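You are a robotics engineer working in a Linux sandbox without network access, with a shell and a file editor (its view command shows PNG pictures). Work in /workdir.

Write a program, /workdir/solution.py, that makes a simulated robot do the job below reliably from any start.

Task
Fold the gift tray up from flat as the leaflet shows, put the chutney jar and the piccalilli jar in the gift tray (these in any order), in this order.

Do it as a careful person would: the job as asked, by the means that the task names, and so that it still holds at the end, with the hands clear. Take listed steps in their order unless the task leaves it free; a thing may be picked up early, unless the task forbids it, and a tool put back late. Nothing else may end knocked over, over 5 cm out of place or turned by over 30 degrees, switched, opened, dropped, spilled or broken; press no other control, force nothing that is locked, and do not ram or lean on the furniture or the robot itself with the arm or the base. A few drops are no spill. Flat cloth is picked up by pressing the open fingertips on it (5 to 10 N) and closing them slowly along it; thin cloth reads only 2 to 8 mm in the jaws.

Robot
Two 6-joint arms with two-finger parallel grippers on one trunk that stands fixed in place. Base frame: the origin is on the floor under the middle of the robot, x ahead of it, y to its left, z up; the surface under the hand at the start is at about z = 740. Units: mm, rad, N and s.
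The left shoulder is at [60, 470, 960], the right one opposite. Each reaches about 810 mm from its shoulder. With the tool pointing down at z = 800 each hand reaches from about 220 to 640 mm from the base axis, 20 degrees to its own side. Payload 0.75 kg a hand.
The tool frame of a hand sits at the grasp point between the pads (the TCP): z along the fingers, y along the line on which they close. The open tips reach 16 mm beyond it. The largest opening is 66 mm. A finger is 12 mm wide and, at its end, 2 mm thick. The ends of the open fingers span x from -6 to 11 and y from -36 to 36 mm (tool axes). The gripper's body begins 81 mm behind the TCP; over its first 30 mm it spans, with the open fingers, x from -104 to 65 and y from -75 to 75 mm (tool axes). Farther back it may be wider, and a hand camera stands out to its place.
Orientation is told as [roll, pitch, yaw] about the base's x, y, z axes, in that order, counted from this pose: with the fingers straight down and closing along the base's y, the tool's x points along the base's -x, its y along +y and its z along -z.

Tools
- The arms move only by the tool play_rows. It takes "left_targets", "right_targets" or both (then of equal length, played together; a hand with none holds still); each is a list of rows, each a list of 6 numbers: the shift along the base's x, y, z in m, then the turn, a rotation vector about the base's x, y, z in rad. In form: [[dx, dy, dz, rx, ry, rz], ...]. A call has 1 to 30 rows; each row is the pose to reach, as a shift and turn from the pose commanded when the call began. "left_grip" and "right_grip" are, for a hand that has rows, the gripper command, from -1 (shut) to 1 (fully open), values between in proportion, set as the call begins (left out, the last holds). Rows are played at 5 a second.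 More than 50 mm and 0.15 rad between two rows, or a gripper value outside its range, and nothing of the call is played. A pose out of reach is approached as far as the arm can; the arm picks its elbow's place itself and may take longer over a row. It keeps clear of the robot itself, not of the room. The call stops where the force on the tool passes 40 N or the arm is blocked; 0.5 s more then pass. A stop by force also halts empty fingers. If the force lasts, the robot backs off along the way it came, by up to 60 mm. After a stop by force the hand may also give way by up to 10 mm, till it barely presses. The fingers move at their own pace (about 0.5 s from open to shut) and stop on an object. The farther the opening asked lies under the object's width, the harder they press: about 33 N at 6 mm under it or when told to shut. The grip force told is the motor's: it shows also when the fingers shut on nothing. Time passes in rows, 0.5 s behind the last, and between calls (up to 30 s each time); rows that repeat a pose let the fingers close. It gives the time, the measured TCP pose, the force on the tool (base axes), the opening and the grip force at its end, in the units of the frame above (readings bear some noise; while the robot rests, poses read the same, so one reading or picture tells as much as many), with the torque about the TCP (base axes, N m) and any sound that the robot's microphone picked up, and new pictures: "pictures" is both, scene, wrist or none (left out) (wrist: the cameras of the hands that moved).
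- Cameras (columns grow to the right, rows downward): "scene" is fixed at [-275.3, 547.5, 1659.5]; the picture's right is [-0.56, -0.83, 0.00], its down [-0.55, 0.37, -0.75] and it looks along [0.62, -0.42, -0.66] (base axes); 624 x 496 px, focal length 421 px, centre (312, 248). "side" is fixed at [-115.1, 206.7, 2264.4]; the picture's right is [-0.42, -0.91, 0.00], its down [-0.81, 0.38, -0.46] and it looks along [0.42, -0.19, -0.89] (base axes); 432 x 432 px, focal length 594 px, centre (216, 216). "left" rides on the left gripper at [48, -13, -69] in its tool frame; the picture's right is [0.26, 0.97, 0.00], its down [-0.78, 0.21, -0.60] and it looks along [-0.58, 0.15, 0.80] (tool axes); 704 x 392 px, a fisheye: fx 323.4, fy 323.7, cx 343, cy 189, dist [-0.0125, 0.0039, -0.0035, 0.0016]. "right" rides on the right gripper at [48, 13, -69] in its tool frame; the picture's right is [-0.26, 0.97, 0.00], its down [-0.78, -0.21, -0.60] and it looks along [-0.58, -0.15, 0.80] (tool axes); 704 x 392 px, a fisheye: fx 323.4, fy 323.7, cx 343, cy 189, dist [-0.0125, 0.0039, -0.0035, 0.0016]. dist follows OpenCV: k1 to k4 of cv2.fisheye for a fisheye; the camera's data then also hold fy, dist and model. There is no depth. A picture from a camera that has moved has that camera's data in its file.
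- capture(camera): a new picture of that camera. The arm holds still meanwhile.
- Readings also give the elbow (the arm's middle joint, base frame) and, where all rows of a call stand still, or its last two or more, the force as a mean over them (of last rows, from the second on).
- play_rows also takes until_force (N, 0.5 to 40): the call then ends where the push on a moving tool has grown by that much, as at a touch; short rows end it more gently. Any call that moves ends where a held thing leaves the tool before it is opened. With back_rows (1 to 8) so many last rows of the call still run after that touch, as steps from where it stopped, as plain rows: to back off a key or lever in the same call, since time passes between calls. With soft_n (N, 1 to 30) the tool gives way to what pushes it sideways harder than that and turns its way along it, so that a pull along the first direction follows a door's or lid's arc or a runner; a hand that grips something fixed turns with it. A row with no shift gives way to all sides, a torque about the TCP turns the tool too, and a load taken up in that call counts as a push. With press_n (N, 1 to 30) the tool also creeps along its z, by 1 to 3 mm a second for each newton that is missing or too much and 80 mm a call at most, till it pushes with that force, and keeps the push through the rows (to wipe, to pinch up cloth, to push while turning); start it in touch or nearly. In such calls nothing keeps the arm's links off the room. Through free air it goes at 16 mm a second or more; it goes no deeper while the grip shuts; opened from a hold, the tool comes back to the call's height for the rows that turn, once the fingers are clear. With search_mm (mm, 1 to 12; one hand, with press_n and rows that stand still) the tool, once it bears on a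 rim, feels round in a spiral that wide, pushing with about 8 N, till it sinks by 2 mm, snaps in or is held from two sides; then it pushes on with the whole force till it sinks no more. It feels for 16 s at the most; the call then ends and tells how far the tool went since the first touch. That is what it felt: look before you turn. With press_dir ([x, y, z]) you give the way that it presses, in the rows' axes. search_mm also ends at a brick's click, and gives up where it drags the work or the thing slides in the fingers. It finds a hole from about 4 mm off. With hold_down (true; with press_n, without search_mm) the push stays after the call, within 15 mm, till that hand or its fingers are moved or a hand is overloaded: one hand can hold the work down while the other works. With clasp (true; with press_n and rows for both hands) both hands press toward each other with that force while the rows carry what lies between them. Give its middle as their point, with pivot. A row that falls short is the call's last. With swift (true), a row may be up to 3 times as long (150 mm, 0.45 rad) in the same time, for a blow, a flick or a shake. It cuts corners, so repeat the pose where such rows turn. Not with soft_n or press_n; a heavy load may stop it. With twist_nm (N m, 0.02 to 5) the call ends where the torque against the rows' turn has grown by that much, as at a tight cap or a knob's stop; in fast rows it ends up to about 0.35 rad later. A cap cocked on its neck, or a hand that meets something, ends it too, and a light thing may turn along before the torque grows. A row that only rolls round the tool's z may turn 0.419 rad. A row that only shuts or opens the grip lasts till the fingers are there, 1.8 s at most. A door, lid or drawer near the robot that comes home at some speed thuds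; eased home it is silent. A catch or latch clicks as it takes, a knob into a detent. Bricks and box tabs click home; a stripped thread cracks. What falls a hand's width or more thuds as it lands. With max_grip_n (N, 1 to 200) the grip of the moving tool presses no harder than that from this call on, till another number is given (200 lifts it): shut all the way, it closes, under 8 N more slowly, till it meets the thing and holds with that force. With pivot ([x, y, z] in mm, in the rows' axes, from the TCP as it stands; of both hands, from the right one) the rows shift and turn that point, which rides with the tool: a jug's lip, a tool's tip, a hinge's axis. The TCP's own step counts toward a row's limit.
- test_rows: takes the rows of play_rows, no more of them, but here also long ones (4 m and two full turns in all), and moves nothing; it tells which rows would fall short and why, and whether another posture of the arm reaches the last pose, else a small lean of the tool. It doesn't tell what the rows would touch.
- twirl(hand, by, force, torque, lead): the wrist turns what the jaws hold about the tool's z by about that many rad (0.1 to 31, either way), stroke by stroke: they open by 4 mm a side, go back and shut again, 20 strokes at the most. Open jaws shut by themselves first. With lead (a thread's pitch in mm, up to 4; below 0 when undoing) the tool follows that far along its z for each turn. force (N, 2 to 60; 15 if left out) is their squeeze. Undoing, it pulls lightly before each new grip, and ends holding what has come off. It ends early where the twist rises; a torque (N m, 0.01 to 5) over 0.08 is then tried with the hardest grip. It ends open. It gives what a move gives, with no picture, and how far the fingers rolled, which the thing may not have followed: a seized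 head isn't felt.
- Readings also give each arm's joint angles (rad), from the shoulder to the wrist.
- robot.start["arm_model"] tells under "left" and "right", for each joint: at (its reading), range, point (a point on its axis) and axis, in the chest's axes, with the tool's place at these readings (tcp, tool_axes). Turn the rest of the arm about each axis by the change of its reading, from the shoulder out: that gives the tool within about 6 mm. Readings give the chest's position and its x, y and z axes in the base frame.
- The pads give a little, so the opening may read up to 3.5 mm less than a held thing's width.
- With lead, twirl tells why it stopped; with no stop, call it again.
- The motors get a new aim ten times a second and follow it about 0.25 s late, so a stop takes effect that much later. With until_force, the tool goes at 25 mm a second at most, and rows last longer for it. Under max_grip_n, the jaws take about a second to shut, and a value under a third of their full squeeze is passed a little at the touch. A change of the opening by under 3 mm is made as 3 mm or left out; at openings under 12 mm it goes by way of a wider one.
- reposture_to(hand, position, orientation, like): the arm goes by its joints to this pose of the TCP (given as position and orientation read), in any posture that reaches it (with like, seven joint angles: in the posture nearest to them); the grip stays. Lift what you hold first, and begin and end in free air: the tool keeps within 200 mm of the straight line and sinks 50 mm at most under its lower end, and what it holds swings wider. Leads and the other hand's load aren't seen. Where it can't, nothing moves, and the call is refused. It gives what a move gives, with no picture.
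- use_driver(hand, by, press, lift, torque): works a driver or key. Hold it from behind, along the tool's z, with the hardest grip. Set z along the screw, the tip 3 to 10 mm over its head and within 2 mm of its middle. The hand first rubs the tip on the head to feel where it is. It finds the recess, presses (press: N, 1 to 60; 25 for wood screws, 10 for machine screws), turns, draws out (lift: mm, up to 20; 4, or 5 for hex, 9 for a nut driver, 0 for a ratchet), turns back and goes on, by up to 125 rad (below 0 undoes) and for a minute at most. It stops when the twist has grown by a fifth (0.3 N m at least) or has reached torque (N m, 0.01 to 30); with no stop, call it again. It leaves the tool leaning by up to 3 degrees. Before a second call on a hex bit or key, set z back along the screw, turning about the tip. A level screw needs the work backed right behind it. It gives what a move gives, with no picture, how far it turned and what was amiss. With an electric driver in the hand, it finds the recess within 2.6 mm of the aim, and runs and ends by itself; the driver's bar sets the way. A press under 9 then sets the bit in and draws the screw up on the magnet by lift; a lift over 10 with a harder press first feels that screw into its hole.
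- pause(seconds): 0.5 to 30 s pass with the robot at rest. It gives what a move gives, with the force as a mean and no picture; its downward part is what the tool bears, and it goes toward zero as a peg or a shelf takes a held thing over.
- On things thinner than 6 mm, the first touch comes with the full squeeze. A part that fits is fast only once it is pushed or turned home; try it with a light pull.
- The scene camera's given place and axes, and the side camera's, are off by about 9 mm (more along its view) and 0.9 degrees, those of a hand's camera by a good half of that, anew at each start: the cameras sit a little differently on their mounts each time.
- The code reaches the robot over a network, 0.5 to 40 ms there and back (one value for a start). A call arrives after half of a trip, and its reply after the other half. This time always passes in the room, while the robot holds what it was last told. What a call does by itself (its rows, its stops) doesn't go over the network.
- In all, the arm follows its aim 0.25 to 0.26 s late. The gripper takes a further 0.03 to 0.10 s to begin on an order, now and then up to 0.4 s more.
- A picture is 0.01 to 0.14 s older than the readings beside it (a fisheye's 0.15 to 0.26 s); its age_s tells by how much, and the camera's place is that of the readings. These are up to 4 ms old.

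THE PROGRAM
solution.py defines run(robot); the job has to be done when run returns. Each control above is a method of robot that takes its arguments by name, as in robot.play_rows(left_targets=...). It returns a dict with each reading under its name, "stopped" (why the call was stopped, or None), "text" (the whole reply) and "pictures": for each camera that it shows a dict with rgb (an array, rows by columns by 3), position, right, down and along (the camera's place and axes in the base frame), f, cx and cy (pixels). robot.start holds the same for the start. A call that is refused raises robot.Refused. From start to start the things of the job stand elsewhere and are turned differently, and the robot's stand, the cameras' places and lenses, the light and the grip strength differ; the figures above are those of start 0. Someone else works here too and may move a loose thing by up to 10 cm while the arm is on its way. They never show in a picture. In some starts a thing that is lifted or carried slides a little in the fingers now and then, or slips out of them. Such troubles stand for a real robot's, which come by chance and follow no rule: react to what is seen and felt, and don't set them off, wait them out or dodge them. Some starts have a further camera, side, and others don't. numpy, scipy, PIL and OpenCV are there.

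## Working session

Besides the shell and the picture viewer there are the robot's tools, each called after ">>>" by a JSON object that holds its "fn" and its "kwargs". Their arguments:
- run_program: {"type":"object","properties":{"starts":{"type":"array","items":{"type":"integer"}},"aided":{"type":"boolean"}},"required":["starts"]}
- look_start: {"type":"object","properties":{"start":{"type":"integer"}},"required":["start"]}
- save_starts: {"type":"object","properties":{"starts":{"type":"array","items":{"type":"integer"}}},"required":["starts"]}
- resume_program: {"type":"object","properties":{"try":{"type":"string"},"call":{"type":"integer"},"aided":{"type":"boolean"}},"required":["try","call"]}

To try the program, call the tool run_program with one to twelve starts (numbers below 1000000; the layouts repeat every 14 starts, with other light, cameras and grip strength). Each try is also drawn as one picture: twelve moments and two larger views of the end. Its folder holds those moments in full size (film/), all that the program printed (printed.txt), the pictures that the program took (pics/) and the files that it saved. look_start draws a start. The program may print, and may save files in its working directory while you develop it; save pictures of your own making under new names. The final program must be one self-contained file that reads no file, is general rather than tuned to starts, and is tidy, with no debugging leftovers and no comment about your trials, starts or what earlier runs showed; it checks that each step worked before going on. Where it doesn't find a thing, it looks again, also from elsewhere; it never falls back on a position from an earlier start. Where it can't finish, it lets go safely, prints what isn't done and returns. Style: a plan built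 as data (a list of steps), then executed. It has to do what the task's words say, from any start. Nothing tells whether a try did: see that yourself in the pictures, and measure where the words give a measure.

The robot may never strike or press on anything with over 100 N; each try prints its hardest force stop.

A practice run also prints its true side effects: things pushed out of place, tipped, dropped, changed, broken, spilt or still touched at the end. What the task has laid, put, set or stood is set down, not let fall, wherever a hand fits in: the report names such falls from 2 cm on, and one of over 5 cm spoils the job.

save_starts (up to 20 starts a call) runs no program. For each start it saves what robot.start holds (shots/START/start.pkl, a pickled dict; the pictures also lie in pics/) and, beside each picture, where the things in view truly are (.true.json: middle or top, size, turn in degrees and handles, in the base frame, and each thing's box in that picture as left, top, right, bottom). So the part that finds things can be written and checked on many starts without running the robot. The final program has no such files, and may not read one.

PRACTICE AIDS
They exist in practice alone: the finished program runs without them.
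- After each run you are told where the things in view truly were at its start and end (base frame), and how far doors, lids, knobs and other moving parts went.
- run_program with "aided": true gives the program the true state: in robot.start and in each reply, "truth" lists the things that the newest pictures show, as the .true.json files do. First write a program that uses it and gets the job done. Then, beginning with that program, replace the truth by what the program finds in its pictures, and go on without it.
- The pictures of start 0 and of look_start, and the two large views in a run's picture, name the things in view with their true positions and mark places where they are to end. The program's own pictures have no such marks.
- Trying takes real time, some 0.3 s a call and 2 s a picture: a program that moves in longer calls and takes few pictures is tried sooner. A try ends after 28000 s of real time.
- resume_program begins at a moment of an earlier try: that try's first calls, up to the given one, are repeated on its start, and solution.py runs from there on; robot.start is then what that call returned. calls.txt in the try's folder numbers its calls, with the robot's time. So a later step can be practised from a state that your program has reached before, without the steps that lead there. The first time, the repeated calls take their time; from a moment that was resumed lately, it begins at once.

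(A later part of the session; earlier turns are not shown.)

```bash
cd /workdir && cat src/d_rig.py src/e_job.py
```

```text
# ----------------------------------------------------------------------------
# Moving and looking. Poses given to the rig are true ones: it makes up for the
# offsets of the joint readings, the joints' friction and the arm's droop.
# ----------------------------------------------------------------------------

OPEN = 66.0
FULL_GRIP = 200
JOINT_SLACK = vec(2.7, 11.5, 7, 2, 3, 0) / 1000  # how far each joint trails its aim


class Trouble(Exception):
    """Something did not go as planned."""


class Slipped(Trouble):
    """What a hand held has left it."""


class Arm:
    def __init__(self, hand, reply):
        self.hand = hand
        self.offsets = np.zeros(6)  # true joint angles less the readings
        self.droop = vec(-4, 0, -2.5)  # outward, sideways, up
        self.mount = None
        self.restart(reply)
        if np.linalg.norm(rotvec(self.command[:3, :3])) < 0.06:  # it has sagged from a level command
            self.command = pose(self.command[:3, 3])

    def restart(self, reply):
        """After a stop the robot's command is the pose that it reads."""
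        self.command = read_pose(reply, self.hand)
        self.joints, self.lag = joints_for(self.hand, self.command), np.zeros(6)

    def aim(self):
        return chain(self.hand, self.joints + self.offsets)[0]

    def true_pose(self, reply):
        return chain(self.hand, joints_for(self.hand, read_pose(reply, self.hand)) + self.offsets)[0]

    def lead(self, target):
        """The next command, such that the hand comes to the target."""
        joints = joints_for(self.hand, target) - self.offsets
        self.lag = np.clip(self.lag + 5 * (joints - self.joints), -JOINT_SLACK, JOINT_SLACK)
        self.joints = joints
        plain, points, axes = chain(self.hand, joints)
        extra = self.lag @ np.cross(axes, plain[:3, 3] - points) - turn([0, 0, joints[0]]) @ self.droop
        return shifted(plain, *extra)

    def learn_droop(self, reply):
        miss = read_pose(reply, self.hand)[:3, 3] - chain(self.hand, self.joints)[0][:3, 3]
        self.droop = self.droop + 0.7 * np.clip(turn([0, 0, -self.joints[0]]) @ miss, -6, 6)


def row_count(start, end, pace):
    angle = np.linalg.norm(rotvec(end[:3, :3] @ start[:3, :3].T))
    return int(np.ceil(max(np.linalg.norm(end[:3, 3] - start[:3, 3]) / pace, angle / 0.13, 1e-3)))


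def straight(start, end, count):
    spin = rotvec(end[:3, :3] @ start[:3, :3].T)
    return [pose(start[:3, 3] + (end[:3, 3] - start[:3, 3]) * share, turn(spin * share) @ start[:3, :3])
            for share in np.arange(1, count + 1) / count]


def swing(hand, start, end):
    """Poses from start to end on which the joints turn evenly and the hand's height does too."""
    first, last = joints_for(hand, start), joints_for(hand, end)
    count = int(np.ceil(np.abs(last - first).max() / 0.04)) + 1
    fine = []
    for share in np.arange(1, count + 1) / count:
        here = chain(hand, first + (last - first) * share)[0]
        fine.append(pose(start[:3, 3] + (end[:3, 3] - start[:3, 3]) * share, here[:3, :3]))
    kept = [start]
    for here, following in zip(fine, fine[1:]):
        if row_count(kept[-1], following, 28) > 1:
            kept.append(here)
    return kept[1:] + [end]


class Rig:
    def __init__(self, robot):
        self.robot, self.reply = robot, robot.start
        self.arms = {hand: Arm(hand, self.reply) for hand in HANDS}
        self.clicks = 0

    def note(self, reply):
        self.reply = reply
        self.clicks += str(reply.get("heard")).count("click")

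    def now(self, hand):
        return self.arms[hand].true_pose(self.reply)

    def aim(self, hand):
        return self.arms[hand].aim()

    def opening(self, hand):
        return self.reply[hand + "_gripper_width"]

    def move(self, paths, pace=28, rest=1, grip=None, **options):
        """Plays {hand: [poses]} together, pose by pose, at `pace` mm a row.

        grip is {hand: opening in mm}. A move that is stopped raises Trouble.
        """
        rows = {hand: [self.aim(hand)] for hand in paths}
        for index in range(max(map(len, paths.values()))):
            goals = {hand: path[min(index, len(path) - 1)] for hand, path in paths.items()}
            count = max(row_count(rows[hand][-1], goals[hand], pace) for hand in paths)
            for hand in paths:
                rows[hand] += straight(rows[hand][-1], goals[hand], count)
        for hand in paths:
            rows[hand] = rows[hand][1:] + rows[hand][-1:] * rest
            if min(reach_margin(hand, row) for row in rows[hand]) < 0:
                raise Trouble(f"the {hand} hand cannot reach there")
        total, pictures = len(rows[hand]), options.pop("pictures", None)
        for first in range(0, total, 30):
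            call = dict(options, **({"pictures": pictures} if pictures and first + 30 >= total else {}))
            for hand in paths:
                arm, begin = self.arms[hand], self.arms[hand].command
                commands = [arm.lead(row) for row in rows[hand][first:first + 30]]
                call[hand + "_targets"] = [[*((row[:3, 3] - begin[:3, 3]) / 1000).tolist(),
                                            *rotvec(row[:3, :3] @ begin[:3, :3].T).tolist()] for row in commands]
                arm.command = commands[-1]
                if grip and hand in grip:
                    call[hand + "_grip"] = 2 * grip[hand] / OPEN - 1
            self.note(self.robot.play_rows(**call))
            stop = self.reply["stopped"] or ("out of reach" if "out of reach" in self.reply["text"] else None)
            if stop:
                for arm in self.arms.values():
                    arm.restart(self.reply)
                raise (Slipped if "left the tool" in stop else Trouble)(stop)

    def travel(self, goals, **options):
        """Takes hands through free air to {hand: pose or [poses]}."""
        paths = {}
        for hand, goal in goals.items():
            stations = [self.aim(hand)] + (goal if isinstance(goal, list) else [goal])
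            paths[hand] = [row for leg in zip(stations, stations[1:]) for row in swing(hand, *leg)]
        self.move(paths, **options)
        for hand in goals:
            self.arms[hand].learn_droop(self.reply)

    def grip(self, hand, opening, force=FULL_GRIP, rest=2):
        self.move({hand: [self.aim(hand)]}, grip={hand: opening}, max_grip_n=force, rest=rest)
        return self.opening(hand)

    def rise(self, hands, height=75):
        """Takes the push off the hands, and lifts them straight up."""
        self.move({hand: [shifted(self.now(hand), 0, 0, z) for z in (0, 15, height)] for hand in hands}, pace=20, rest=0)

    def wait(self, seconds):
        self.note(self.robot.pause(seconds=seconds))

    def view(self, hand):
        """A picture of that hand's camera, placed where it truly is, with the grippers masked."""
        arm = self.arms[hand]
        pictures = self.reply.get("pictures") or {}
        view = View(pictures.get(hand) or self.robot.capture(camera=hand)["pictures"][hand])
        given = inverse(read_pose(self.reply, hand)) @ view.pose
        if arm.mount is None:
            arm.mount = calibrate_mount(view, given, self.opening(hand))
        view.mount = given if arm.mount is None else arm.mount
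        view.pose = self.now(hand) @ view.mount
        for which in HANDS:
            parts = [on_finger(part, side, self.opening(which)) for part in (FINGER_BLADE, FINGER_HEEL) for side in (1, -1)]
            if which != hand:
                parts += [np.array(list(product(*box.T))) for box in BODY_BOXES]
            for part in parts:
                view.cover(carry(inverse(view.pose) @ self.now(which), part), 3)
        return view


def solve_offsets(sightings, card):
    """The joint offsets of both arms, the card's pose, and how ill they fit, from sightings of the still card.

    A sighting is (hand, joint readings, the card in the hand frame, its covariance).
    """
    spread = np.tile(np.radians([1.2, 1.2, 1.5, 3.5, 3.5, 3.5]), 2)
    roughness = np.diag(np.concatenate([[0.7] * 3, np.radians([0.3] * 3)]) ** 2)

    def misses(values):
        offsets = dict(zip(HANDS, (values[:12] * spread).reshape(2, 6)))
        place, result = on_table(*values[12:]), [values[:12]]
        for hand, joints, seen, covariance in sightings:
            here = chain(hand, joints + offsets[hand])[0]
            miss = unnudge(inverse(here @ seen) @ place)
            result.append(np.linalg.solve(np.linalg.cholesky(covariance + roughness), miss))
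            result.append((here[:3, 3] - chain(hand, joints)[0][:3, 3]) / 12)
        return np.concatenate(result)

    first = np.concatenate([np.zeros(12), card[:2, 3], [heading(card)]])
    values = least_squares(misses, least_squares(misses, first).x, loss="soft_l1", f_scale=2).x
    return (dict(zip(HANDS, (values[:12] * spread).reshape(2, 6))), on_table(*values[12:]),
            np.sqrt(np.mean(misses(values) ** 2)))


# ----------------------------------------------------------------------------
# What is known of the tray and the jars, and looking at the tray
# ----------------------------------------------------------------------------

BOTH_OPEN = dict.fromkeys(HANDS, OPEN)

# Where the hands go to look at the tray, one after another till it is found: x, y to the hand's side, z, yaw.
LOOKOUTS = ((375, 165, 905, -65), (400, 200, 950, -50), (400, 230, 1020, -90), (290, 170, 1000, -25))

# Further looks at the flat blank, to bring each joint into play: shift from the blank, z, yaw, tilt, roll.
STANCES = ((-10, 130, 850, -60, 15, 0), (0, 110, 835, -85, 40, 0), (-40, 115, 835, -90, 45, 90))


def mirrored(hand, x, y, z, yaw, tilt=0):
    """A pose given for the left hand, or its mirror image for the right one."""
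    return pose((x, y * SIDE[hand], z), about_z(yaw * SIDE[hand]) @ about_y(-tilt))


class Job:
    def __init__(self, robot):
        self.rig = Rig(robot)
        self.card, self.angles = None, dict(FLAT)
        self.shift = 5.0  # how far the card may have moved since it was last seen
        self.doubts = {}  # how far creases may be off their angles
        self.tabs_home = {1: 0, -1: 0}
        self.jars = []

    def expect(self, angles, spread):
        self.angles.update(angles)
        self.doubts.update(dict.fromkeys(angles, spread))

    def look(self, hands):
        """Matches the card to those hands' pictures. Returns whether it was seen."""
        views = [self.rig.view(hand) for hand in hands]
        card, angles = match_roughly(views, self.card, self.angles, self.doubts, self.shift)
        free = {**{name: 2.5 for name in CREASES if abs(angles[name]) > 3}, **self.doubts}
        fit = Fit(views, card, angles, free, 4.0)
        if fit.count < 40 * len(views) or fit.share < 0.6:
            return False
        self.card, self.angles, self.shift = fit.card, fit.angles, 5.0
        self.doubts = {name: doubt for name, doubt in fit.doubt.items() if doubt > 3}
        for ear in [name for name in self.doubts if name[0] == "ear" and len(views) > 1]:
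            angle = ear_angle(views, fit.cards, fit.angles, ear)
            if angle is not None:
                self.angles[ear] = angle
                del self.doubts[ear]
        return True

    def check(self, hand):
        """A last look before that hand sets to work."""
        if not self.look([hand]):
            raise Trouble("the tray is not as it was last seen")

    def inspect(self):
        """Looks at the tray with both hands; where it is not found, more widely and from elsewhere."""
        for lookout in LOOKOUTS:
            self.rig.travel({hand: mirrored(hand, *lookout) for hand in HANDS},
                            grip=BOTH_OPEN, max_grip_n=FULL_GRIP, pictures="wrist")
            for shift in (self.shift, 25.0, 60.0):
                self.shift = shift
                if self.look(HANDS):
                    return
            self.doubts = {name: 2 * self.doubts.get(name, 5) for name in CREASES if abs(self.angles[name]) > 3}
        raise Trouble("the tray is not in sight")


def survey(job):
    """Finds the flat blank and, from several looks at it, the offsets of the arms' joint readings."""
    rig = job.rig
    for lookout in LOOKOUTS[1:]:
        rig.travel({hand: mirrored(hand, *lookout) for hand in HANDS}, grip=BOTH_OPEN, pictures="wrist")
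        card, match = search_blank([rig.view(hand) for hand in HANDS])
        if match > 0.45:
            break
    else:
        raise Trouble("the flat tray is not in sight")
    x, y = np.clip(card[:2, 3], (380, -50), (420, 50))
    sightings = []
    for stance in (None, *STANCES):
        if stance:
            dx, dy, z, yaw, tilt, roll = stance
            rig.travel({hand: shifted(mirrored(hand, dx, dy, z, yaw, tilt), x, y, 0) @ pose(rotation=about_z(roll * s))
                        for hand, s in SIDE.items()}, pictures="wrist")
        for hand in HANDS:
            fit = Fit([rig.view(hand)], card, FLAT, {}, 0.01, (25, 25, 15, 4, 4, 6), (40, 25, 15, 8, 5, 3, 2))
            if fit.count >= 50 and fit.share > 0.7:
                sightings.append((hand, joints_for(hand, read_pose(rig.reply, hand)),
                                  inverse(rig.now(hand)) @ fit.cards[0], fit.covariance))
        offsets, card, misfit = solve_offsets(sightings, card)
        for hand in HANDS:
            rig.arms[hand].offsets = offsets[hand]
    if misfit > 1.5 or any(sum(sighting[0] == hand for sighting in sightings) < 3 for hand in HANDS):
        raise Trouble("the looks at the flat tray do not agree")
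    job.card = card
```

```bash
cd /workdir && cat src/f_fold.py
```

```text
# ----------------------------------------------------------------------------
# Folding. The left hand works on the wall or end that faces left, the right
# hand on the one that faces right, while the other hand holds the floor down.
# ----------------------------------------------------------------------------

WALLS_PLACE = (370.0, 0.0, 0.0)  # x, y and heading of the card while its long walls are raised
ENDS_PLACE = (380.0, 0.0, 90.0)  # and from then on
NO_FORCE = (0, 0, 0)


def fingertip_at(point, rotation, side=0, opening=0.0):
    """The hand pose that has one fingertip (side 1 or -1), or the middle of both, at a point."""
    return pose(np.asarray(point, float) - rotation @ vec(-3, side * opening / 2, -16), rotation)


class Station:
    """The wall or end that a hand works on.

    Its x runs from the card's middle out through that wall or end, its y away from the
    robot, its z up from the table. The jaws close along x, and a tilt leans the hand outward.
    """

    def __init__(self, job, hand, kind):
        self.job, self.hand, self.side = job, hand, SIDE[hand]
        quarter = 90 if kind == "wall" else 0
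        self.sign = 1 if abs(wrap(heading(job.card) + quarter - 90 * self.side)) <= 90 else -1
        self.facing = quarter + 90 - 90 * self.sign

    def outer(self, x, y, z, tilt, opening=0.0, force=NO_FORCE):
        """The pose that has the outer fingertip there, pushing with that force."""
        return self._pose(self.hand, (x, y, z), tilt, opening, force)

    def inner(self, x, y, z, tilt, opening, force=NO_FORCE):
        return self._pose(self.hand, (x, y, z), tilt, -opening, force)

    def holder(self, x, y, z, push=0.0):
        """The pose that has the other hand's shut fingertips there, leaning out of the way."""
        return self._pose(OTHER[self.hand], (x, y, z), -18, 0.0, (0, 0, -push))

    def _pose(self, hand, point, tilt, opening, force):
        frame, mirror = moved(self.job.card, 0, 0, self.facing), vec(1, -self.side, 1)
        target = frame @ fingertip_at(point * mirror, about_y(tilt) @ about_z(-90 * self.side), self.side, opening)
        return pressing(hand, target, frame[:3, :3] @ (force * mirror), carry(frame, point * mirror))

    def wall(self, y):
        """Seen from an end: the long wall on that side."""
        return "wall", -self.sign * self.side * y

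    def ear(self, y):
        return "ear", self.sign, self.wall(y)[1]

    def end_angles(self, *angles):
        return {(kind, self.sign): angle for kind, angle in zip(("end", "top", "flap"), angles)}

    def hold(self, x, y, look_from):
        """The other hand presses the floor down at x, y; then this one takes a last look."""
        rig, other = self.job.rig, OTHER[self.hand]
        rig.travel({other: self.holder(x, y, 85), self.hand: look_from}, grip={other: 0, self.hand: OPEN})
        rig.move({other: [self.holder(x, y, 14)]}, rest=0)
        rig.move({other: [self.holder(x, y, CARD), self.holder(x, y, CARD, 15)]}, pace=6)
        self.job.check(self.hand)

    def over_end(self):
        return self.outer(150, -45, 110, 25, OPEN)


def aside(hand):
    return mirrored(hand, 380, 200, 900, -85, 25)


def in_place(job, place, distance=12, degrees=6):
    return (np.linalg.norm(job.card[:2, 3] - place[:2]) < distance
            and abs(wrap(heading(job.card) - place[2], 180)) < degrees)


def bring_tray(job, place):
    """Moves the tray toward the place: by a wall if one stands, else sliding it under the fingertips."""
    walls = [job.angles["wall", sign] for sign in (1, -1)]
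    if max(walls) > 65:
        carry_tray(job, place)
    else:
        slide_blank(job, place, flat=max(walls) < 6)


def slide_blank(job, place, flat):
    """One stroke. Two hands far apart can also turn the blank; one hand in its middle only shifts it."""
    rig, start, push = job.rig, job.card[:2, 3], 8.0
    shift, spin = place[:2] - start, np.clip(wrap(place[2] - heading(job.card), 180), -48, 48)
    hands, apart = HANDS, 88

    def spot(hand, share):
        across = apart * SIDE[hand] * about_z(90 + spin * (share - 0.5))[:2, 0]
        return np.append(start + shift * share + across, TABLE + CARD)

    def tips(hand, share, lift=0, force=NO_FORCE):
        target = fingertip_at(spot(hand, share) + (0, 0, lift), about_z(-60 * SIDE[hand]) @ about_y(-18))
        return pressing(hand, target, force, spot(hand, share))

    def pull(hand, share):
        return 0.4 * push * unit(spot(hand, share + 0.01) - spot(hand, share)) - (0, 0, push)

    shares = np.linspace(0, 1, 7)
    if not flat or min(reach_margin(hand, tips(hand, share)) for hand in hands for share in shares) < 6:
        hands, apart, spin = ["left" if start[1] > 0 else "right"], 0, 0
    rig.travel({hand: [tips(hand, 0, 60), tips(hand, 0, 12)] if hand in hands else aside(hand) for hand in HANDS},
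               grip=dict.fromkeys(hands, 0))
    job.shift = 25.0
    rig.move({hand: [tips(hand, 0), tips(hand, 0, 0, (0, 0, -push))] for hand in hands}, pace=8, rest=0)
    rig.move({hand: [tips(hand, share, 0, pull(hand, share)) for share in shares] for hand in hands}, pace=14)
    job.card, job.shift = on_table(*place[:2], heading(job.card) + spin), 12.0
    rig.rise(hands, 40)


def carry_tray(job, place):
    """Takes the tray by the middle of a standing wall and moves it just over the table."""
    rig = job.rig

    def way(hand, sign, lean, half_turn):
        angle = np.radians(job.angles["wall", sign])
        spot = vec(WALL_HINGE + 30 * np.cos(angle), 0, 25)
        grasp = pose(rotation=about_z(90 * sign)) @ fingertip_at(spot, about_z(-90 * SIDE[hand]) @ about_y(lean))
        goal = on_table(*place[:2], place[2] + half_turn)
        return [card @ grasp for card in [job.card] + straight(job.card, goal, 8)], goal

    def ease(choice):
        poses, goal = way(*choice)
        return (min(25, *(reach_margin(choice[0], shifted(at, 0, 0, z)) for at in poses for z in (0, 60)))
                - 0.3 * abs(choice[2]) - 0.1 * abs(wrap(heading(goal) - heading(job.card))))

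    standing = [sign for sign in (1, -1) if job.angles["wall", sign] > 65]
    choice = max(product(HANDS, standing, (0, 20, -20), (0, 180)), key=ease)
    hand = choice[0]
    rig.travel({hand: shifted(way(*choice)[0][0], 0, 0, 60), OTHER[hand]: aside(OTHER[hand])}, grip={hand: 44})
    poses, goal = way(*choice)
    rig.move({hand: [poses[0]]}, pace=15)
    rig.grip(hand, 0, rest=3)
    job.shift = 60.0
    rig.move({hand: [shifted(at, 0, 0, 3) for at in poses[1:]] + poses[-1:]}, pace=15, rest=2)
    job.card, job.shift = goal, 8.0
    rig.grip(hand, 30, rest=1)
    rig.rise([hand], 65)


def crack_crease(job, hand, kind):
    """Gives a flat wall or flap its first bend, so that a fingertip can get under it.

    The inner fingertip presses the card down, the outer one takes its edge, and the hand rocks
    inward. A small first bite leaves the edge off the table, which makes the second one secure.
    """
    rig, station, push = job.rig, Station(job, hand, kind), 15.0
    edge, y = (WALL_EDGE, -50) if kind == "wall" else (FLAP_EDGE - 1, 0)

    def at(tilt, opening, force=0.0, z=CARD):
        return station.inner(edge + 2.5 - OPEN, y, z, tilt, opening, (0, 0, -force))

    rig.travel({hand: [at(0, OPEN, z=70), at(2, OPEN, z=25)], OTHER[hand]: aside(OTHER[hand])},
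               grip={hand: OPEN}, max_grip_n=FULL_GRIP)
    job.check(hand)
    rig.move({hand: [at(2, OPEN, z=20), at(2, OPEN), at(2, OPEN, push)]}, pace=7)
    job.expect({(kind, station.sign): 12}, 8)
    job.shift = 12.0
    for rock in (13, 36):
        rig.move({hand: [at(2, 64, push), at(2, 62, push), at(2, 61, push), at(3.5, 61, push)]},
                 grip={hand: 46}, max_grip_n=10, rest=2)
        bite = rig.opening(hand)
        tilt = min((t for t in range(-rock, -10, 2) if reach_margin(hand, at(t, bite, push)) > 4), default=-10)
        rig.move({hand: [at(t, bite, push + t / 12) for t in (1, -2, -7, tilt)]})
        bite = rig.opening(hand)
        loose = min(bite + 4, OPEN)
        if bite < 48 or rock > 20:
            break
        rig.move({hand: [at(tilt, loose, push - 5), at(2, loose, push - 5), at(2, loose, push)]},
                 grip={hand: loose}, rest=0)
    rig.move({hand: [at(tilt, bite), at(tilt + 5, bite, z=8), at(tilt + 10, bite, z=25), at(-5, bite, z=70)]},
             grip={hand: loose}, pace=15, rest=0)


def edge_lifted(job, hand, kind):
    return job.angles[kind, Station(job, hand, kind).sign] > 10.5


def raise_wall(job, hand):
    """Gets a fingertip under the long wall and holds it bent well past upright, for it springs back."""
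    rig, station = job.rig, Station(job, hand, "wall")
    wall, bend = ("wall", station.sign), 140
    station.hold(0, -42, station.outer(125, -30, 85, 30, OPEN))

    def at(radius, degrees, load=0.0):
        cos, sin = np.cos(np.radians(degrees)), np.sin(np.radians(degrees))
        force = load * (0.08 + degrees / 152) * vec(-sin, 0, cos)
        return station.outer(WALL_HINGE + radius * cos, 42, 1 + radius * sin, 50, 34, force)

    rig.travel({hand: [at(100, 50), at(82, 25)]}, grip={hand: 34}, rest=0)
    rig.move({hand: [at(68, 15), at(64, 3.5)]}, pace=12)
    job.expect({wall: 55}, 25)
    rig.move({hand: [at(44, 6)] + [at(42, degrees, 5) for degrees in (15, 30, 50, 70, 90, 110, 125, bend)]},
             pace=10, rest=2)
    job.expect({("ear", end, station.sign): -8 for end in (1, -1)}, 6)
    rig.wait(20)
    rig.move({hand: [at(44, 110, 2), at(50, 85), at(65, 65), at(110, 60)]}, pace=15, rest=0)
    rig.rise([OTHER[hand]])


def wall_stands(job, hand):
    return job.angles["wall", Station(job, hand, "wall").sign] > 83


def open_ears(job, hand):
    station = Station(job, hand, "end")
    return [y for y in (1, -1) if job.angles[station.ear(y)] < 84]


def fold_ears(job, hand):
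    """Sweeps the ears of an end in with the shut fingertips, while the other hand props their wall."""
    rig, station, other = job.rig, Station(job, hand, "end"), OTHER[hand]
    rig.travel({other: station.holder(-28, 0, 85), hand: station.over_end()}, grip={other: 0, hand: OPEN})
    job.check(hand)
    for y in open_ears(job, hand):
        def arc(degrees):
            return station.outer(EAR_HINGE + 42 * np.cos(np.radians(degrees)),
                                 y * (59 - 42 * np.sin(np.radians(degrees))), 25, 35)

        rig.travel({hand: [station.outer(118, 88 * y, z, 35) for z in (75, 25)],
                    other: [station.holder(-28, 0, z) for z in (40, 14)]}, grip={hand: 0})
        rig.move({other: [station.holder(-28, 37 * y, *down) for down in ((10,), (CARD,), (CARD, 14))]}, pace=9)
        job.expect({station.ear(y): 45}, 35)
        job.expect({station.wall(y): 81}, 6)
        rig.move({hand: [arc(degrees) for degrees in (-20, 0, 20, 40, 60, 80, 100, 120, 135, 150)]}, pace=15, rest=2)
        rig.wait(8)
        job.expect({station.ear(y): 90}, 20)
        rig.move({hand: [arc(120), arc(90), arc(60), station.outer(115, 20 * y, 75, 35)]}, pace=20, rest=0)
        rig.move({other: [station.holder(-28, *at) for at in ((37 * y, CARD), (35 * y, 12), (0, 16))]}, pace=15, rest=0)
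    rig.rise([other])


def square_walls(job, hand):
    """Nudges the long walls upright again. They stay, and so keep the ears' corners low under the end's top."""
    rig, station = job.rig, Station(job, hand, "end")
    station.hold(-28, 0, station.over_end())
    for y in (1, -1):
        rig.travel({hand: [station.outer(45, 85 * y, z, 35) for z in (80, 42)]}, grip={hand: 0}, rest=0)
        job.expect({station.wall(y): 86}, 5)
        rig.move({hand: [station.outer(45, 63 * y, 42, 35)]}, pace=10, rest=2)
        rig.move({hand: [station.outer(45, 75 * y, z, 35) for z in (45, 80)]}, rest=0)
    rig.rise([OTHER[hand]])


def walls_square(job, least=84.5):
    return min(job.angles["wall", sign] for sign in (1, -1)) > least


END_Y = 28  # where along an end the fingers work: over one of its tabs


def lift_end(job, hand):
    """Lifts the end by its flap, so that both fingers fit under it afterwards."""
    rig, station = job.rig, Station(job, hand, "end")
    station.hold(-28, -25, station.over_end())

    def path(*spots):
        return [station.outer(x, END_Y, z, 42, OPEN) for x, z in spots]

    rig.travel({hand: path((215, 70))}, rest=0)
    rig.move({hand: path((212, 20), (208, 5))}, pace=15)
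    job.expect({("end", station.sign): 22}, 12)
    rig.move({hand: path((178, 6), (172, 28), (156, 57), (134, 77), (108, 87))}, pace=12)
    rig.move({hand: path((134, 77), (165, 55), (215, 40), (220, 90))}, pace=22, rest=0)
    rig.rise([OTHER[hand]])


def end_lifted(job, hand):
    return job.angles["end", Station(job, hand, "end").sign] > 15


def close_end(job, hand):
    """Rolls the end over the ears, squeezes it flat and slides its tabs down into their slots.

    The inner finger takes the flap up, over and down; the outer one backs the end's outside.
    """
    rig, station = job.rig, Station(job, hand, "end")
    station.hold(-28, -25, station.over_end())

    def at(x, z, tilt, opening=50):
        return station.inner(x, END_Y, z, tilt, opening)

    def squeeze(target, opening, **options):
        try:
            rig.move({hand: [target]}, grip={hand: opening}, **options)
        except Slipped:  # the flap gave way between the jaws
            rig.move({hand: [target]}, grip={hand: opening}, **options)

    rig.travel({hand: [at(200, 115, 40), at(195, 52, 45)]}, grip={hand: 50}, rest=0)
    job.expect(station.end_angles(55, 45, 50), 20)
    clicks = rig.clicks
    rig.move({hand: [at(*spot) for spot in ((168, 54, 45), (149, 71, 42), (127, 85, 35), (104, 90, 30),
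                                            (84, 86, 25), (69, 76, 25), (60, 63, 25))]}, pace=12, rest=0)
    for spot in ((59, 57, 22, 40), (58, 52, 15, 32), (58, 40, 3, 31), (59, 28, 0, 30), (66, 21, 0, 22), (74, 19, 0, 14)):
        squeeze(at(*spot), spot[3], pace=8)
    for force in (5, 9, 14):
        squeeze(station.outer(83.5, END_Y, 19, 0), 0, max_grip_n=FULL_GRIP, rest=4)
        rig.grip(hand, 0, force, rest=4)
        squeeze(station.outer(83.5, END_Y, 7, 0), 0, pace=4, rest=2)
        rig.grip(hand, 12)
        if rig.clicks - clicks + job.tabs_home[station.sign] >= 2:
            break
    job.tabs_home[station.sign] += rig.clicks - clicks
    if job.tabs_home[station.sign]:
        job.expect(station.end_angles(90, 89, 91), 3)
    rig.grip(hand, 22, rest=1)
    rig.rise(HANDS, 90)


def end_closed(job, hand):
    sign = Station(job, hand, "end").sign
    return job.tabs_home[sign] > 0 and job.angles["end", sign] > 82
```

```bash
cd /workdir && cat src/g_jars.py src/h_plan.py src/lab.py src/c_kin.py
```

```text
# ----------------------------------------------------------------------------
# The jars. They are numbered from left to right as they are first found.
# ----------------------------------------------------------------------------

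# Where the hands go to look for jars, one after another: x, y to the hand's side, z, yaw.
JAR_LOOKOUTS = ((400, 470, 1010, -85), (265, 330, 1000, 0), (470, 330, 1000, 55),
                (400, 200, 1000, -50), (430, 330, 1010, -160), (300, 150, 1000, -10))
TABLE_AREA = (195, -620), (780, 620)
PLATFORM = (195, 835)  # the robot's own top reaches over the table to this x, up to this z
PARKING = ((430, 420), (510, 420), (350, 430))  # to either side
SURE_LID = 0.42
GRASP_HEIGHT = 16.0  # of the fingertips over a jar's foot


def search_jars(job, known):
    """Looks around till the jars that are not among the known places are found; returns their places."""
    rig, found = job.rig, []
    for lookout in JAR_LOOKOUTS:
        rig.travel({hand: mirrored(hand, *lookout) for hand in HANDS}, grip=BOTH_OPEN, pictures="wrist")
        lids = [lid for hand in HANDS for lid in find_lids(rig.view(hand), *TABLE_AREA, 2.5)]
        for x, y, score in sorted(lids, key=lambda lid: -lid[2]):
            if score > SURE_LID and all(np.linalg.norm(other - (x, y)) > 35 for other in known + found):
                found.append(vec(x, y))
        if len(known + found) >= 2:
            return found[:2 - len(known)]
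    raise Trouble("a jar is not in sight")


def find_jars(job):
    job.jars = sorted(search_jars(job, []), key=lambda place: -place[1])


def lid_near(job, hand, place, within, others):
    """The place of the lid that the hand's camera sees near that place, or None."""
    lids = find_lids(job.rig.view(hand), place - within, place + within, 1.5 if within < 80 else 2.0)
    return next((vec(x, y) for x, y, score in lids
                 if score > SURE_LID and all(np.linalg.norm(other - (x, y)) > 25 for other in others)), None)


def at_jar(place, yaw, tilt, lift=0.0):
    return fingertip_at((*place, TABLE + GRASP_HEIGHT + lift), about_z(yaw) @ about_y(-tilt))


def choose_grasp(job, place, others):
    """The hand, yaw and tilt that reach a jar most upright and clear of the things around it."""
    hand = "left" if place[1] > 0 else "right"
    away = np.degrees(np.arctan2(*(place - shoulder(hand)[:2])[::-1]))

    def ease(choice):
        margin = min(reach_margin(hand, at_jar(place, *choice, lift)) for lift in (0, 100))
        points = gripper_points(at_jar(place, *choice), OPEN)
        room = [np.maximum(points[:, 0] - PLATFORM[0], points[:, 2] - PLATFORM[1]).min()]
        room += [np.maximum(np.linalg.norm(points[:, :2] - other, axis=1) - JAR_RADIUS,
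                            points[:, 2] - TABLE - JAR_HEIGHT).min() for other in others]
        x, y, z = np.abs(carry(inverse(job.card), points)).T
        if job.angles["wall", 1] > 45:
            room.append(np.maximum(np.abs(np.maximum(x - 83, y - WALL_HINGE)), z - 54).min())
        return 5 * min(margin, 12) + 3 * min(*room, 15) - abs(choice[1]) - 0.1 * abs(choice[0] - away)

    return hand, *max(product(away + np.arange(-135, 136, 15), (0, 12, -12, 24, 36)), key=ease)


def approach_jar(job, number):
    """Brings an open hand over the jar, following it if it has been moved. Returns the hand, yaw and tilt."""
    rig, others = job.rig, [place for index, place in enumerate(job.jars) if index != number]
    for _ in range(4):
        place = job.jars[number]
        hand, yaw, tilt = choose_grasp(job, place, others)
        hover = at_jar(place, yaw, tilt, 85)
        rig.travel({hand: hover, OTHER[hand]: mirrored(OTHER[hand], 380, 330, 930, -60)},
                   grip={hand: OPEN}, max_grip_n=FULL_GRIP)
        seen = lid_near(job, hand, place, 60, others)
        if seen is not None and np.linalg.norm(seen - place) < 15:
            job.jars[number] = seen
            return hand, yaw, tilt
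        job.jars[number] = search_jars(job, others)[0] if seen is None else seen
    raise Trouble("the jar does not stay where it is seen")


def move_jar(job, number, grasp, goal, goal_yaw, lift, floor=0.0):
    """Takes the jar under the hand, carries it `lift` mm over the table and sets it down at the goal."""
    rig, place, (hand, yaw, tilt) = job.rig, job.jars[number], grasp

    def set_down(where, turned, height):
        rig.move({hand: [at_jar(where, turned, tilt, lift)]}, pace=12, rest=0)
        rig.move({hand: [at_jar(where, turned, tilt, height + min(lift, 15))]}, pace=14, rest=0)
        rig.move({hand: [at_jar(where, turned, tilt, height - 3)]}, pace=4, rest=2)

    rig.move({hand: [at_jar(place, yaw, tilt, 50), at_jar(place, yaw, tilt)]}, pace=14, rest=2)
    if rig.grip(hand, 0, 20, rest=6) < 34:
        raise Trouble("the fingers shut on nothing")
    try:
        rig.move({hand: [at_jar(place, yaw, tilt, lift)]}, pace=12, rest=0)
        rig.move({hand: swing(hand, rig.aim(hand), at_jar(goal, goal_yaw, tilt, lift))}, pace=18)
        set_down(goal, goal_yaw, floor)
    except Slipped:
        job.jars[number] = carry(rig.now(hand), vec(-3, 0, -16))[:2]
        raise
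    except Trouble:  # it is still held: back to where it stood
        rig.move({hand: [shifted(rig.now(hand), 0, 0, 10), at_jar(rig.now(hand)[:2, 3], yaw, tilt, lift)]}, pace=12)
        set_down(place, yaw, 0)
        raise
    job.jars[number] = goal
    rig.grip(hand, 58, rest=3)
    rig.rise([hand], 85)
    rig.grip(hand, OPEN, rest=1)
    seen = lid_near(job, hand, goal, 40, [])
    if seen is None:
        raise Trouble("the jar is not seen where it was set down")
    job.jars[number] = seen


def jar_is_handy(job, number):
    """Whether the jar is out of the way of the blank and of the folding hands, and in easy reach."""
    place = job.jars[number]
    way = np.linspace(job.card[:2, 3], WALLS_PLACE[:2], 9)
    hand = "left" if place[1] > 0 else "right"
    return (np.linalg.norm(way - place, axis=1).min() > 295
            and (abs(place[0] - ENDS_PLACE[0] - END_Y) > 95 or abs(place[1]) > 398)
            and np.linalg.norm(place - shoulder(hand)[:2]) < 570)


def park_jar(job, number):
    """Moves the jar, just over the table, to the nearest free spot at its side."""
    grasp = approach_jar(job, number)
    hand, place = grasp[0], job.jars[number]
    spots = [vec(x, y * SIDE[hand]) for x, y in PARKING]
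    spot = min((spot for spot in spots if np.linalg.norm(spot - job.jars[1 - number]) > 75),
               key=lambda spot: np.linalg.norm(spot - place))
    move_jar(job, number, grasp, spot, grasp[1], 8)


def pack_jar(job, number):
    """Sets the jar in the half of the tray that is free, with the jaws closing across the tray."""
    grasp = approach_jar(job, number)
    if grasp[2] > 12:  # too far off to be taken upright enough
        return park_jar(job, number)
    station = Station(job, grasp[0], "end")
    half = station.sign
    if jar_in_tray(job, 1 - number):
        half = -np.sign(carry(inverse(job.card), (*job.jars[1 - number], TABLE))[0])
    move_jar(job, number, grasp, carry(job.card, (36 * half, 0, 0))[:2],
             heading(job.card) + station.facing + 180, 78, CARD)


def jar_in_tray(job, number):
    x, y, _ = carry(inverse(job.card), (*job.jars[number], TABLE))
    return abs(x) < 64 and abs(y) < 38


# ----------------------------------------------------------------------------
# The plan
# ----------------------------------------------------------------------------

# A step's action is repeated, `tries` times at most, till `done` holds. Both get the job and
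# the step's `given` values. With a `place`, the tray is first brought back there if it has strayed.
Step = namedtuple("Step", "title action done given place tries", defaults=((), None, 3))


def for_both_hands(title, action, done, *given, **more):
    return [Step(f"{title} on the {hand}", action, done, (hand, *given), **more) for hand in ("right", "left")]


def for_both_jars(title, action, done, **more):
    return [Step(title.format(name), action, done, (number,), **more) for number, name in enumerate(("left", "right"))]


PLAN = [
    Step("find the flat tray", survey, lambda job: job.card is not None),
    Step("find the jars", find_jars, lambda job: len(job.jars) == 2, tries=2),
    *for_both_jars("clear the {} jar out of the way", park_jar, jar_is_handy, tries=4),
    Step("slide the flat tray between the hands", bring_tray, in_place, (WALLS_PLACE,), tries=7),
    *for_both_hands("lift the edge of the long wall", crack_crease, edge_lifted, "wall", place=WALLS_PLACE, tries=8),
    *for_both_hands("raise the long wall", raise_wall, wall_stands, place=WALLS_PLACE),
    Step("turn the tray's ends to the hands", bring_tray, in_place, (ENDS_PLACE,), tries=4),
    *for_both_hands("lift the edge of the flap", crack_crease, edge_lifted, "flap", place=ENDS_PLACE, tries=8),
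    *for_both_hands("fold in the ears", fold_ears, lambda job, hand: not open_ears(job, hand), place=ENDS_PLACE),
    Step("square the long walls", square_walls, lambda job, hand: walls_square(job), ("left",), ENDS_PLACE),
    *for_both_hands("lift the end", lift_end, end_lifted, place=ENDS_PLACE),
    *for_both_hands("roll over and lock the end", close_end, end_closed, place=ENDS_PLACE),
    *for_both_jars("put the {} jar in the tray", pack_jar, jar_in_tray, place=ENDS_PLACE, tries=4),
]


def let_go(job):
    """Eases the jaws of each hand that is down at the work, and draws it back along its fingers."""
    rig = job.rig
    for hand in HANDS:
        here = rig.now(hand)
        if here[2, 3] > TABLE + 130:
            continue
        rig.grip(hand, min(rig.opening(hand) + 10, OPEN))
        back = here @ pose((0, 0, 40))
        rig.move({hand: [back, shifted(back, 0, 0, max(0, TABLE + 130 - back[2, 3]))]}, pace=15, rest=0)


def attempt(job, action, *given):
    """Tries an action once, then looks at the tray."""
    try:
        action(job, *given)
    except Trouble as trouble:
        print(f"  {trouble}")
        let_go(job)
    if job.card is not None:
        job.inspect()


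def carry_out(job, step):
    for _ in range(step.tries):
        if step.done(job, *step.given):
            return True
        print(step.title)
        for _ in range(3):
            if step.place and not in_place(job, step.place, 22, 12):
                attempt(job, bring_tray, step.place)
        attempt(job, step.action, *step.given)
    return step.done(job, *step.given)


def run(robot):
    job, left = Job(robot), list(PLAN)
    try:
        while left and carry_out(job, left[0]):
            left.pop(0)
    except (Trouble, robot.Refused) as trouble:
        print(f"  {trouble}")
        with suppress(Trouble, robot.Refused):
            let_go(job)
    print("Not done: " + "; ".join(step.title for step in left) if left else "The tray is folded and holds both jars.")

# ---- development harness (not part of the final program) ----
import pickle, base64, traceback, builtins, time as _time
np.set_printoptions(precision=1, suppress=True, linewidth=220)
Rx, Ry, Rz = about_x, about_y, about_z
LOG, MARKS, OUT = [], [], []
def say(*a): OUT.append(' '.join(str(x) for x in a))
def print(*a): say('P:', *a)
class Spy:
    def __init__(s, robot, n): s.robot, s.n, s.start, s.Refused, s.job, s.T, s.fresh = robot, n, robot.start, robot.Refused, None, {}, {}
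    def __getattr__(s, name):
        f = getattr(s.robot, name)
        def call(**kw):
            r = f(**kw); s.n += 1
            if name != 'capture': s.fresh = {}
            new = {t['name'].replace('gift tray ', ''): t for t in r.get('truth') or []} if r.get('pictures') else {}
            s.T.update(new); s.fresh.update(new)
            if r.get('heard'): say('   heard', s.n, r['heard'])
            keep = {k: v for k, v in r.items() if k != 'pictures'}
            keep['pictures'] = {c: {**p, 'rgb': cv2.imencode('.png', np.asarray(p['rgb']))[1]} for c, p in (r.get('pictures') or {}).items()}
            LOG.append(dict(n=s.n, name=name, kw=kw, r=keep, state=snapshot(s.job), line=len(OUT)))
            return r
        return call
def snapshot(job):
    return pickle.dumps(({k: v for k, v in job.__dict__.items() if k != 'rig'}, {h: a.__dict__ for h, a in job.rig.arms.items()},
                         {k: v for k, v in job.rig.reply.items() if k not in ('pictures', 'truth', 'arm_model')}))
def mark(job, tag):
    MARKS.append((tag, job.rig.robot.n, snapshot(job))); say('##', tag, 'call', job.rig.robot.n, 't=%.0f' % job.rig.reply['time'])
_Job = Job
def Job(robot):
    R = globals().get('RESUME')
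    spy = Spy(robot, R[1] if R else 0); job = _Job(spy); spy.job = job
    if R:
        a, b, c = pickle.loads(base64.b64decode(R[2])); job.__dict__.update(a); job.rig.reply = c
        for h in HANDS: job.rig.arms[h].__dict__.update(b[h])
    return job
SHORT = {'front wall': 'W-', 'back wall': 'W+', 'left front ear': 'e--', 'left back ear': 'e-+', 'right front ear': 'e+-', 'right back ear': 'e++',
         'left outer wall': 'E-', 'right outer wall': 'E+', 'left wall top': 'T-', 'right wall top': 'T+', 'left inner wall': 'F-', 'right inner wall': 'F+'}
def true_state(job):
    """truth in the job's frame: (card pose, angles)"""
    T = job.rig.robot.T; g = T['gift tray']; P = on_table(g['centre'][0], g['centre'][1], g['yaw'])
    if not hasattr(job, 'flip'):
        job.flip = 1 if abs(wrap(heading(job.card) - g['yaw'])) < 90 else -1
        job.bridge = job.card @ inverse(P @ pose((0, 0, 0), Rz(90 - 90 * job.flip)))
    sg = {'+': job.flip, '-': -job.flip}; kinds = {'W': 'wall', 'e': 'ear', 'E': 'end', 'T': 'top', 'F': 'flap'}
    angles = {(kinds[k[0]], *[sg[c] for c in k[1:]]): T[n]['now'] for n, k in SHORT.items() if n in T}
    return job.bridge @ P @ pose((0, 0, 0), Rz(90 - 90 * job.flip)), angles
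def short(n): return {'wall': 'W', 'ear': 'e', 'end': 'E', 'top': 'T', 'flap': 'F'}[n[0]] + ''.join('+' if v > 0 else '-' for v in n[1:])
def brief(angles, est=None):
    return ' '.join('%s=%.0f%s' % (short(n), a, '(%+.0f)' % (est[n] - a) if est and abs(est[n] - a) > 2.5 else '') for n, a in sorted(angles.items()) if abs(a) > 1.5 or est and abs(est[n] - a) > 2.5)
def peek(job, tag=''):
    spy = job.rig.robot; spy.capture(camera='scene')
    if 'gift tray' not in spy.T: return
    P, A = true_state(job)
    say('   T', spy.n, tag, P[:2, 3], '%.0f' % heading(P), brief(A)); return P, A
_look, _Fit, FITS = _Job.look, Fit, []
def Fit(*a, **k): FITS[:] = [_Fit(*a, **k)]; return FITS[0]
Fit._outline = _Fit._outline
def look(job, hands):
    ok = _look(job, hands); f = FITS[0]; spy = job.rig.robot; head = '   L%d %s %s %d %.2f' % (spy.n, ''.join(h[0] for h in hands), 'ok' if ok else 'FAIL', f.count, f.share)
    if 'gift tray' in spy.T:
        P, A = true_state(job); d = unnudge(inverse(P) @ f.card)[[0, 1, 5]] * (1, 1, 57.3)
        say(head, '(%.0f %.0f %.0f)' % (*P[:2, 3], heading(P)), 'err', d, brief(A, job.angles) if len(hands) > 1 or not ok else '')
    else: say(head, '(%.0f %.0f %.0f)' % (*job.card[:2, 3], heading(job.card)), brief(job.angles) if len(hands) > 1 else '')
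    return ok
_Job.look = look
_solve = solve_offsets
def solve_offsets(s, c):
    r = _solve(s, c); say('   offsets', len(s), 'misfit %.2f' % r[2]); return r
_find = find_lids
def find_lids(view, *a, **k):
    r = _find(view, *a, **k); J = [t['centre'] for n, t in SPY[0].fresh.items() if n.endswith(' jar')]
    say('   lids%d' % SPY[0].n, *['(%.0f %.0f %.2f%s)' % (*l, ''.join(' err %.0f %.0f' % (l[0] - c[0], l[1] - c[1]) for c in J if np.hypot(l[0] - c[0], l[1] - c[1]) < 30)) for l in r if l[2] > .25], 'true', *['%.0f,%.0f,%.0f' % tuple(c) for c in J]); return r
SPY = []
_carry_out = carry_out
def carry_out(job, step):
    SPY[:] = [job.rig.robot]; i = [s.title for s in PLAN].index(step.title); R = globals().get('RESUME')
    if R and i < int(R[0]): return True
    if i >= globals().get('STOP', 99): return False
    if i == 1: job.card is None or 'gift tray' not in job.rig.robot.T or true_state(job)
    mark(job, str(i)); return _carry_out(job, step)
_run = run
def run(robot):
    try: _run(robot)
    except Exception: say(traceback.format_exc())
    finally:
        builtins.print(OUT[-1].strip().split('\n')[-1][:90])
        pickle.dump((LOG, MARKS), open('log.pkl', 'wb')); open('out.txt', 'w').write('\n'.join(OUT) + '\n')
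def hand_gap(A, wa, B, wb):
    best = 1e9
    for (P, w, Q, v) in ((A, wa, B, wb), (B, wb, A, wa)):
        p = carry(inverse(Q), gripper_points(P, w))[:, None]
        best = min(best, np.linalg.norm(np.maximum(np.maximum(BODY_BOXES[:, 0] - p, p - BODY_BOXES[:, 1]), 0), axis=-1).min())
    return min(best, np.linalg.norm(gripper_points(A, wa)[-56:, None] - gripper_points(B, wb)[None, -56:], axis=-1).min())
_move = Rig.move
def _checked(self, paths, *a, **kw):
    n = max(map(len, paths.values())); w = {h: (kw.get('grip') or {}).get(h, self.opening(h)) for h in HANDS}
    at = lambda h, i: paths[h][min(i, len(paths[h]) - 1)] if h in paths else self.aim(h)
    g = min(hand_gap(at('left', i), w['left'], at('right', i), w['right']) for i in range(n))
    if g < 12: say('  !! hands %.0f mm apart in call' % g, self.robot.n + 1)
    return _move(self, paths, *a, **kw)
Rig.move = _checked


# ----------------------------------------------------------------------------
# The arms' geometry. Six joints: waist, shoulder, elbow, roll, pitch, roll.
# ----------------------------------------------------------------------------

UPPER_ARM, FOREARM, WRIST = vec(59.55, 0, 300), 300.0, 199.7
TOOL_FLIP = np.diag([-1.0, 1.0, -1.0])
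JOINT_AXES = np.array([(0, 0, 1), (0, 1, 0), (0, 1, 0)] * 2, float)
JOINT_AXES[5] = (0, 0, 1)
JOINT_STIFFNESS = vec(43, 265, 227, 10.4, 37.1, 10.4)  # N m a radian


def shoulder(hand):
    return vec(60, 470 * SIDE[hand], 960)


def joints_for(hand, target):
    """The joint angles that put the hand frame there."""
    tool = target[:3, :3] @ TOOL_FLIP
    wrist = target[:3, 3] - WRIST * tool[:, 2] - shoulder(hand)
    upper, crook = np.linalg.norm(UPPER_ARM), np.arctan2(UPPER_ARM[0], UPPER_ARM[2])
    bend = np.arccos(np.clip((wrist @ wrist - upper ** 2 - FOREARM ** 2) / (2 * upper * FOREARM), -1, 1))
    waist = np.arctan2(wrist[1], wrist[0])
    lean = (np.arctan2(np.hypot(wrist[0], wrist[1]), wrist[2])
            - np.arctan2(FOREARM * np.sin(bend), upper + FOREARM * np.cos(bend)))
    rest = (turn([0, 0, waist]) @ turn([0, lean + bend, 0])).T @ tool
    return vec(waist, lean - crook, bend + crook, np.arctan2(rest[1, 2], rest[0, 2]),
               np.arccos(np.clip(rest[2, 2], -1, 1)), np.arctan2(rest[2, 1], -rest[2, 0]))


def chain(hand, joints):
    """The hand frame at these joint angles, and a point and the axis of each joint."""
    links = (vec(0, 0, 0), UPPER_ARM, vec(0, 0, FOREARM), vec(0, 0, 0), vec(0, 0, WRIST), vec(0, 0, 0))
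    point, rotation, points, axes = shoulder(hand), np.eye(3), [], []
    for angle, axis, link in zip(joints, JOINT_AXES, links):
        points.append(point)
        axes.append(rotation @ axis)
        rotation = rotation @ turn(axis * angle)
        point = point + rotation @ link
    return pose(point, rotation @ TOOL_FLIP), np.array(points), np.array(axes)


def joint_torques(hand, joints, point, force):
    """What a force (N) at a point asks of each joint (N m)."""
    _, points, axes = chain(hand, joints)
    return (np.cross(point - points, force) * axes).sum(1) / 1000


def pressing(hand, target, force, point):
    """The pose to aim at so that the springy joints push with that force where the point meets something."""
    joints = joints_for(hand, target)
    return chain(hand, joints + joint_torques(hand, joints, point, np.array(force, float)) / JOINT_STIFFNESS)[0]


def reach_margin(hand, target):
    """How far the pose is from the arm's limits, in mm (a degree counts as 4 mm)."""
    wrist = target[:3, 3] + WRIST * target[:3, 2] - shoulder(hand)
    joints = joints_for(hand, target)
    angles = min(1.2 - joints[1], 3.0 - abs(joints[3]), joints[4] - 0.12, 2.15 - joints[4], 3.0 - abs(joints[5]))
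    return min(594 - np.linalg.norm(wrist), 4 * np.degrees(angles))


# The gripper as boxes in the hand frame: rail, motor, camera bracket, hand camera.
BODY_BOXES = np.array([((-22, -76, 75), (22, 76, 100)), ((-36, -36, 100), (36, 36, 230)),
                       ((30, -23, 88), (106, 23, 135)), ((-66, -23, 60), (-22, 23, 92))], float)
BODY_POINTS = np.concatenate([
    np.stack(np.meshgrid(*[np.linspace(a, b, int((b - a) / 22) + 2) for a, b in zip(*box)]), -1).reshape(-1, 3)
    for box in BODY_BOXES])
FINGER_POINTS = np.array([(x, y, z) for z, xs, ys in ((-16, (-8, 2), (0, 2)), (0, (-11, 8), (2, 9)),
                                                      (16, (-15, 13), (3, 16)), (32, (-19, 19), (5, 23)),
                                                      (50, (-31, 0, 27), (5, 28)), (70, (-22, 0, 22), (5, 28)))
                          for x in xs for y in ys], float)


def gripper_points(where, opening):
    return carry(where, np.concatenate([BODY_POINTS] + [on_finger(FINGER_POINTS, side, opening) for side in (1, -1)]))
```

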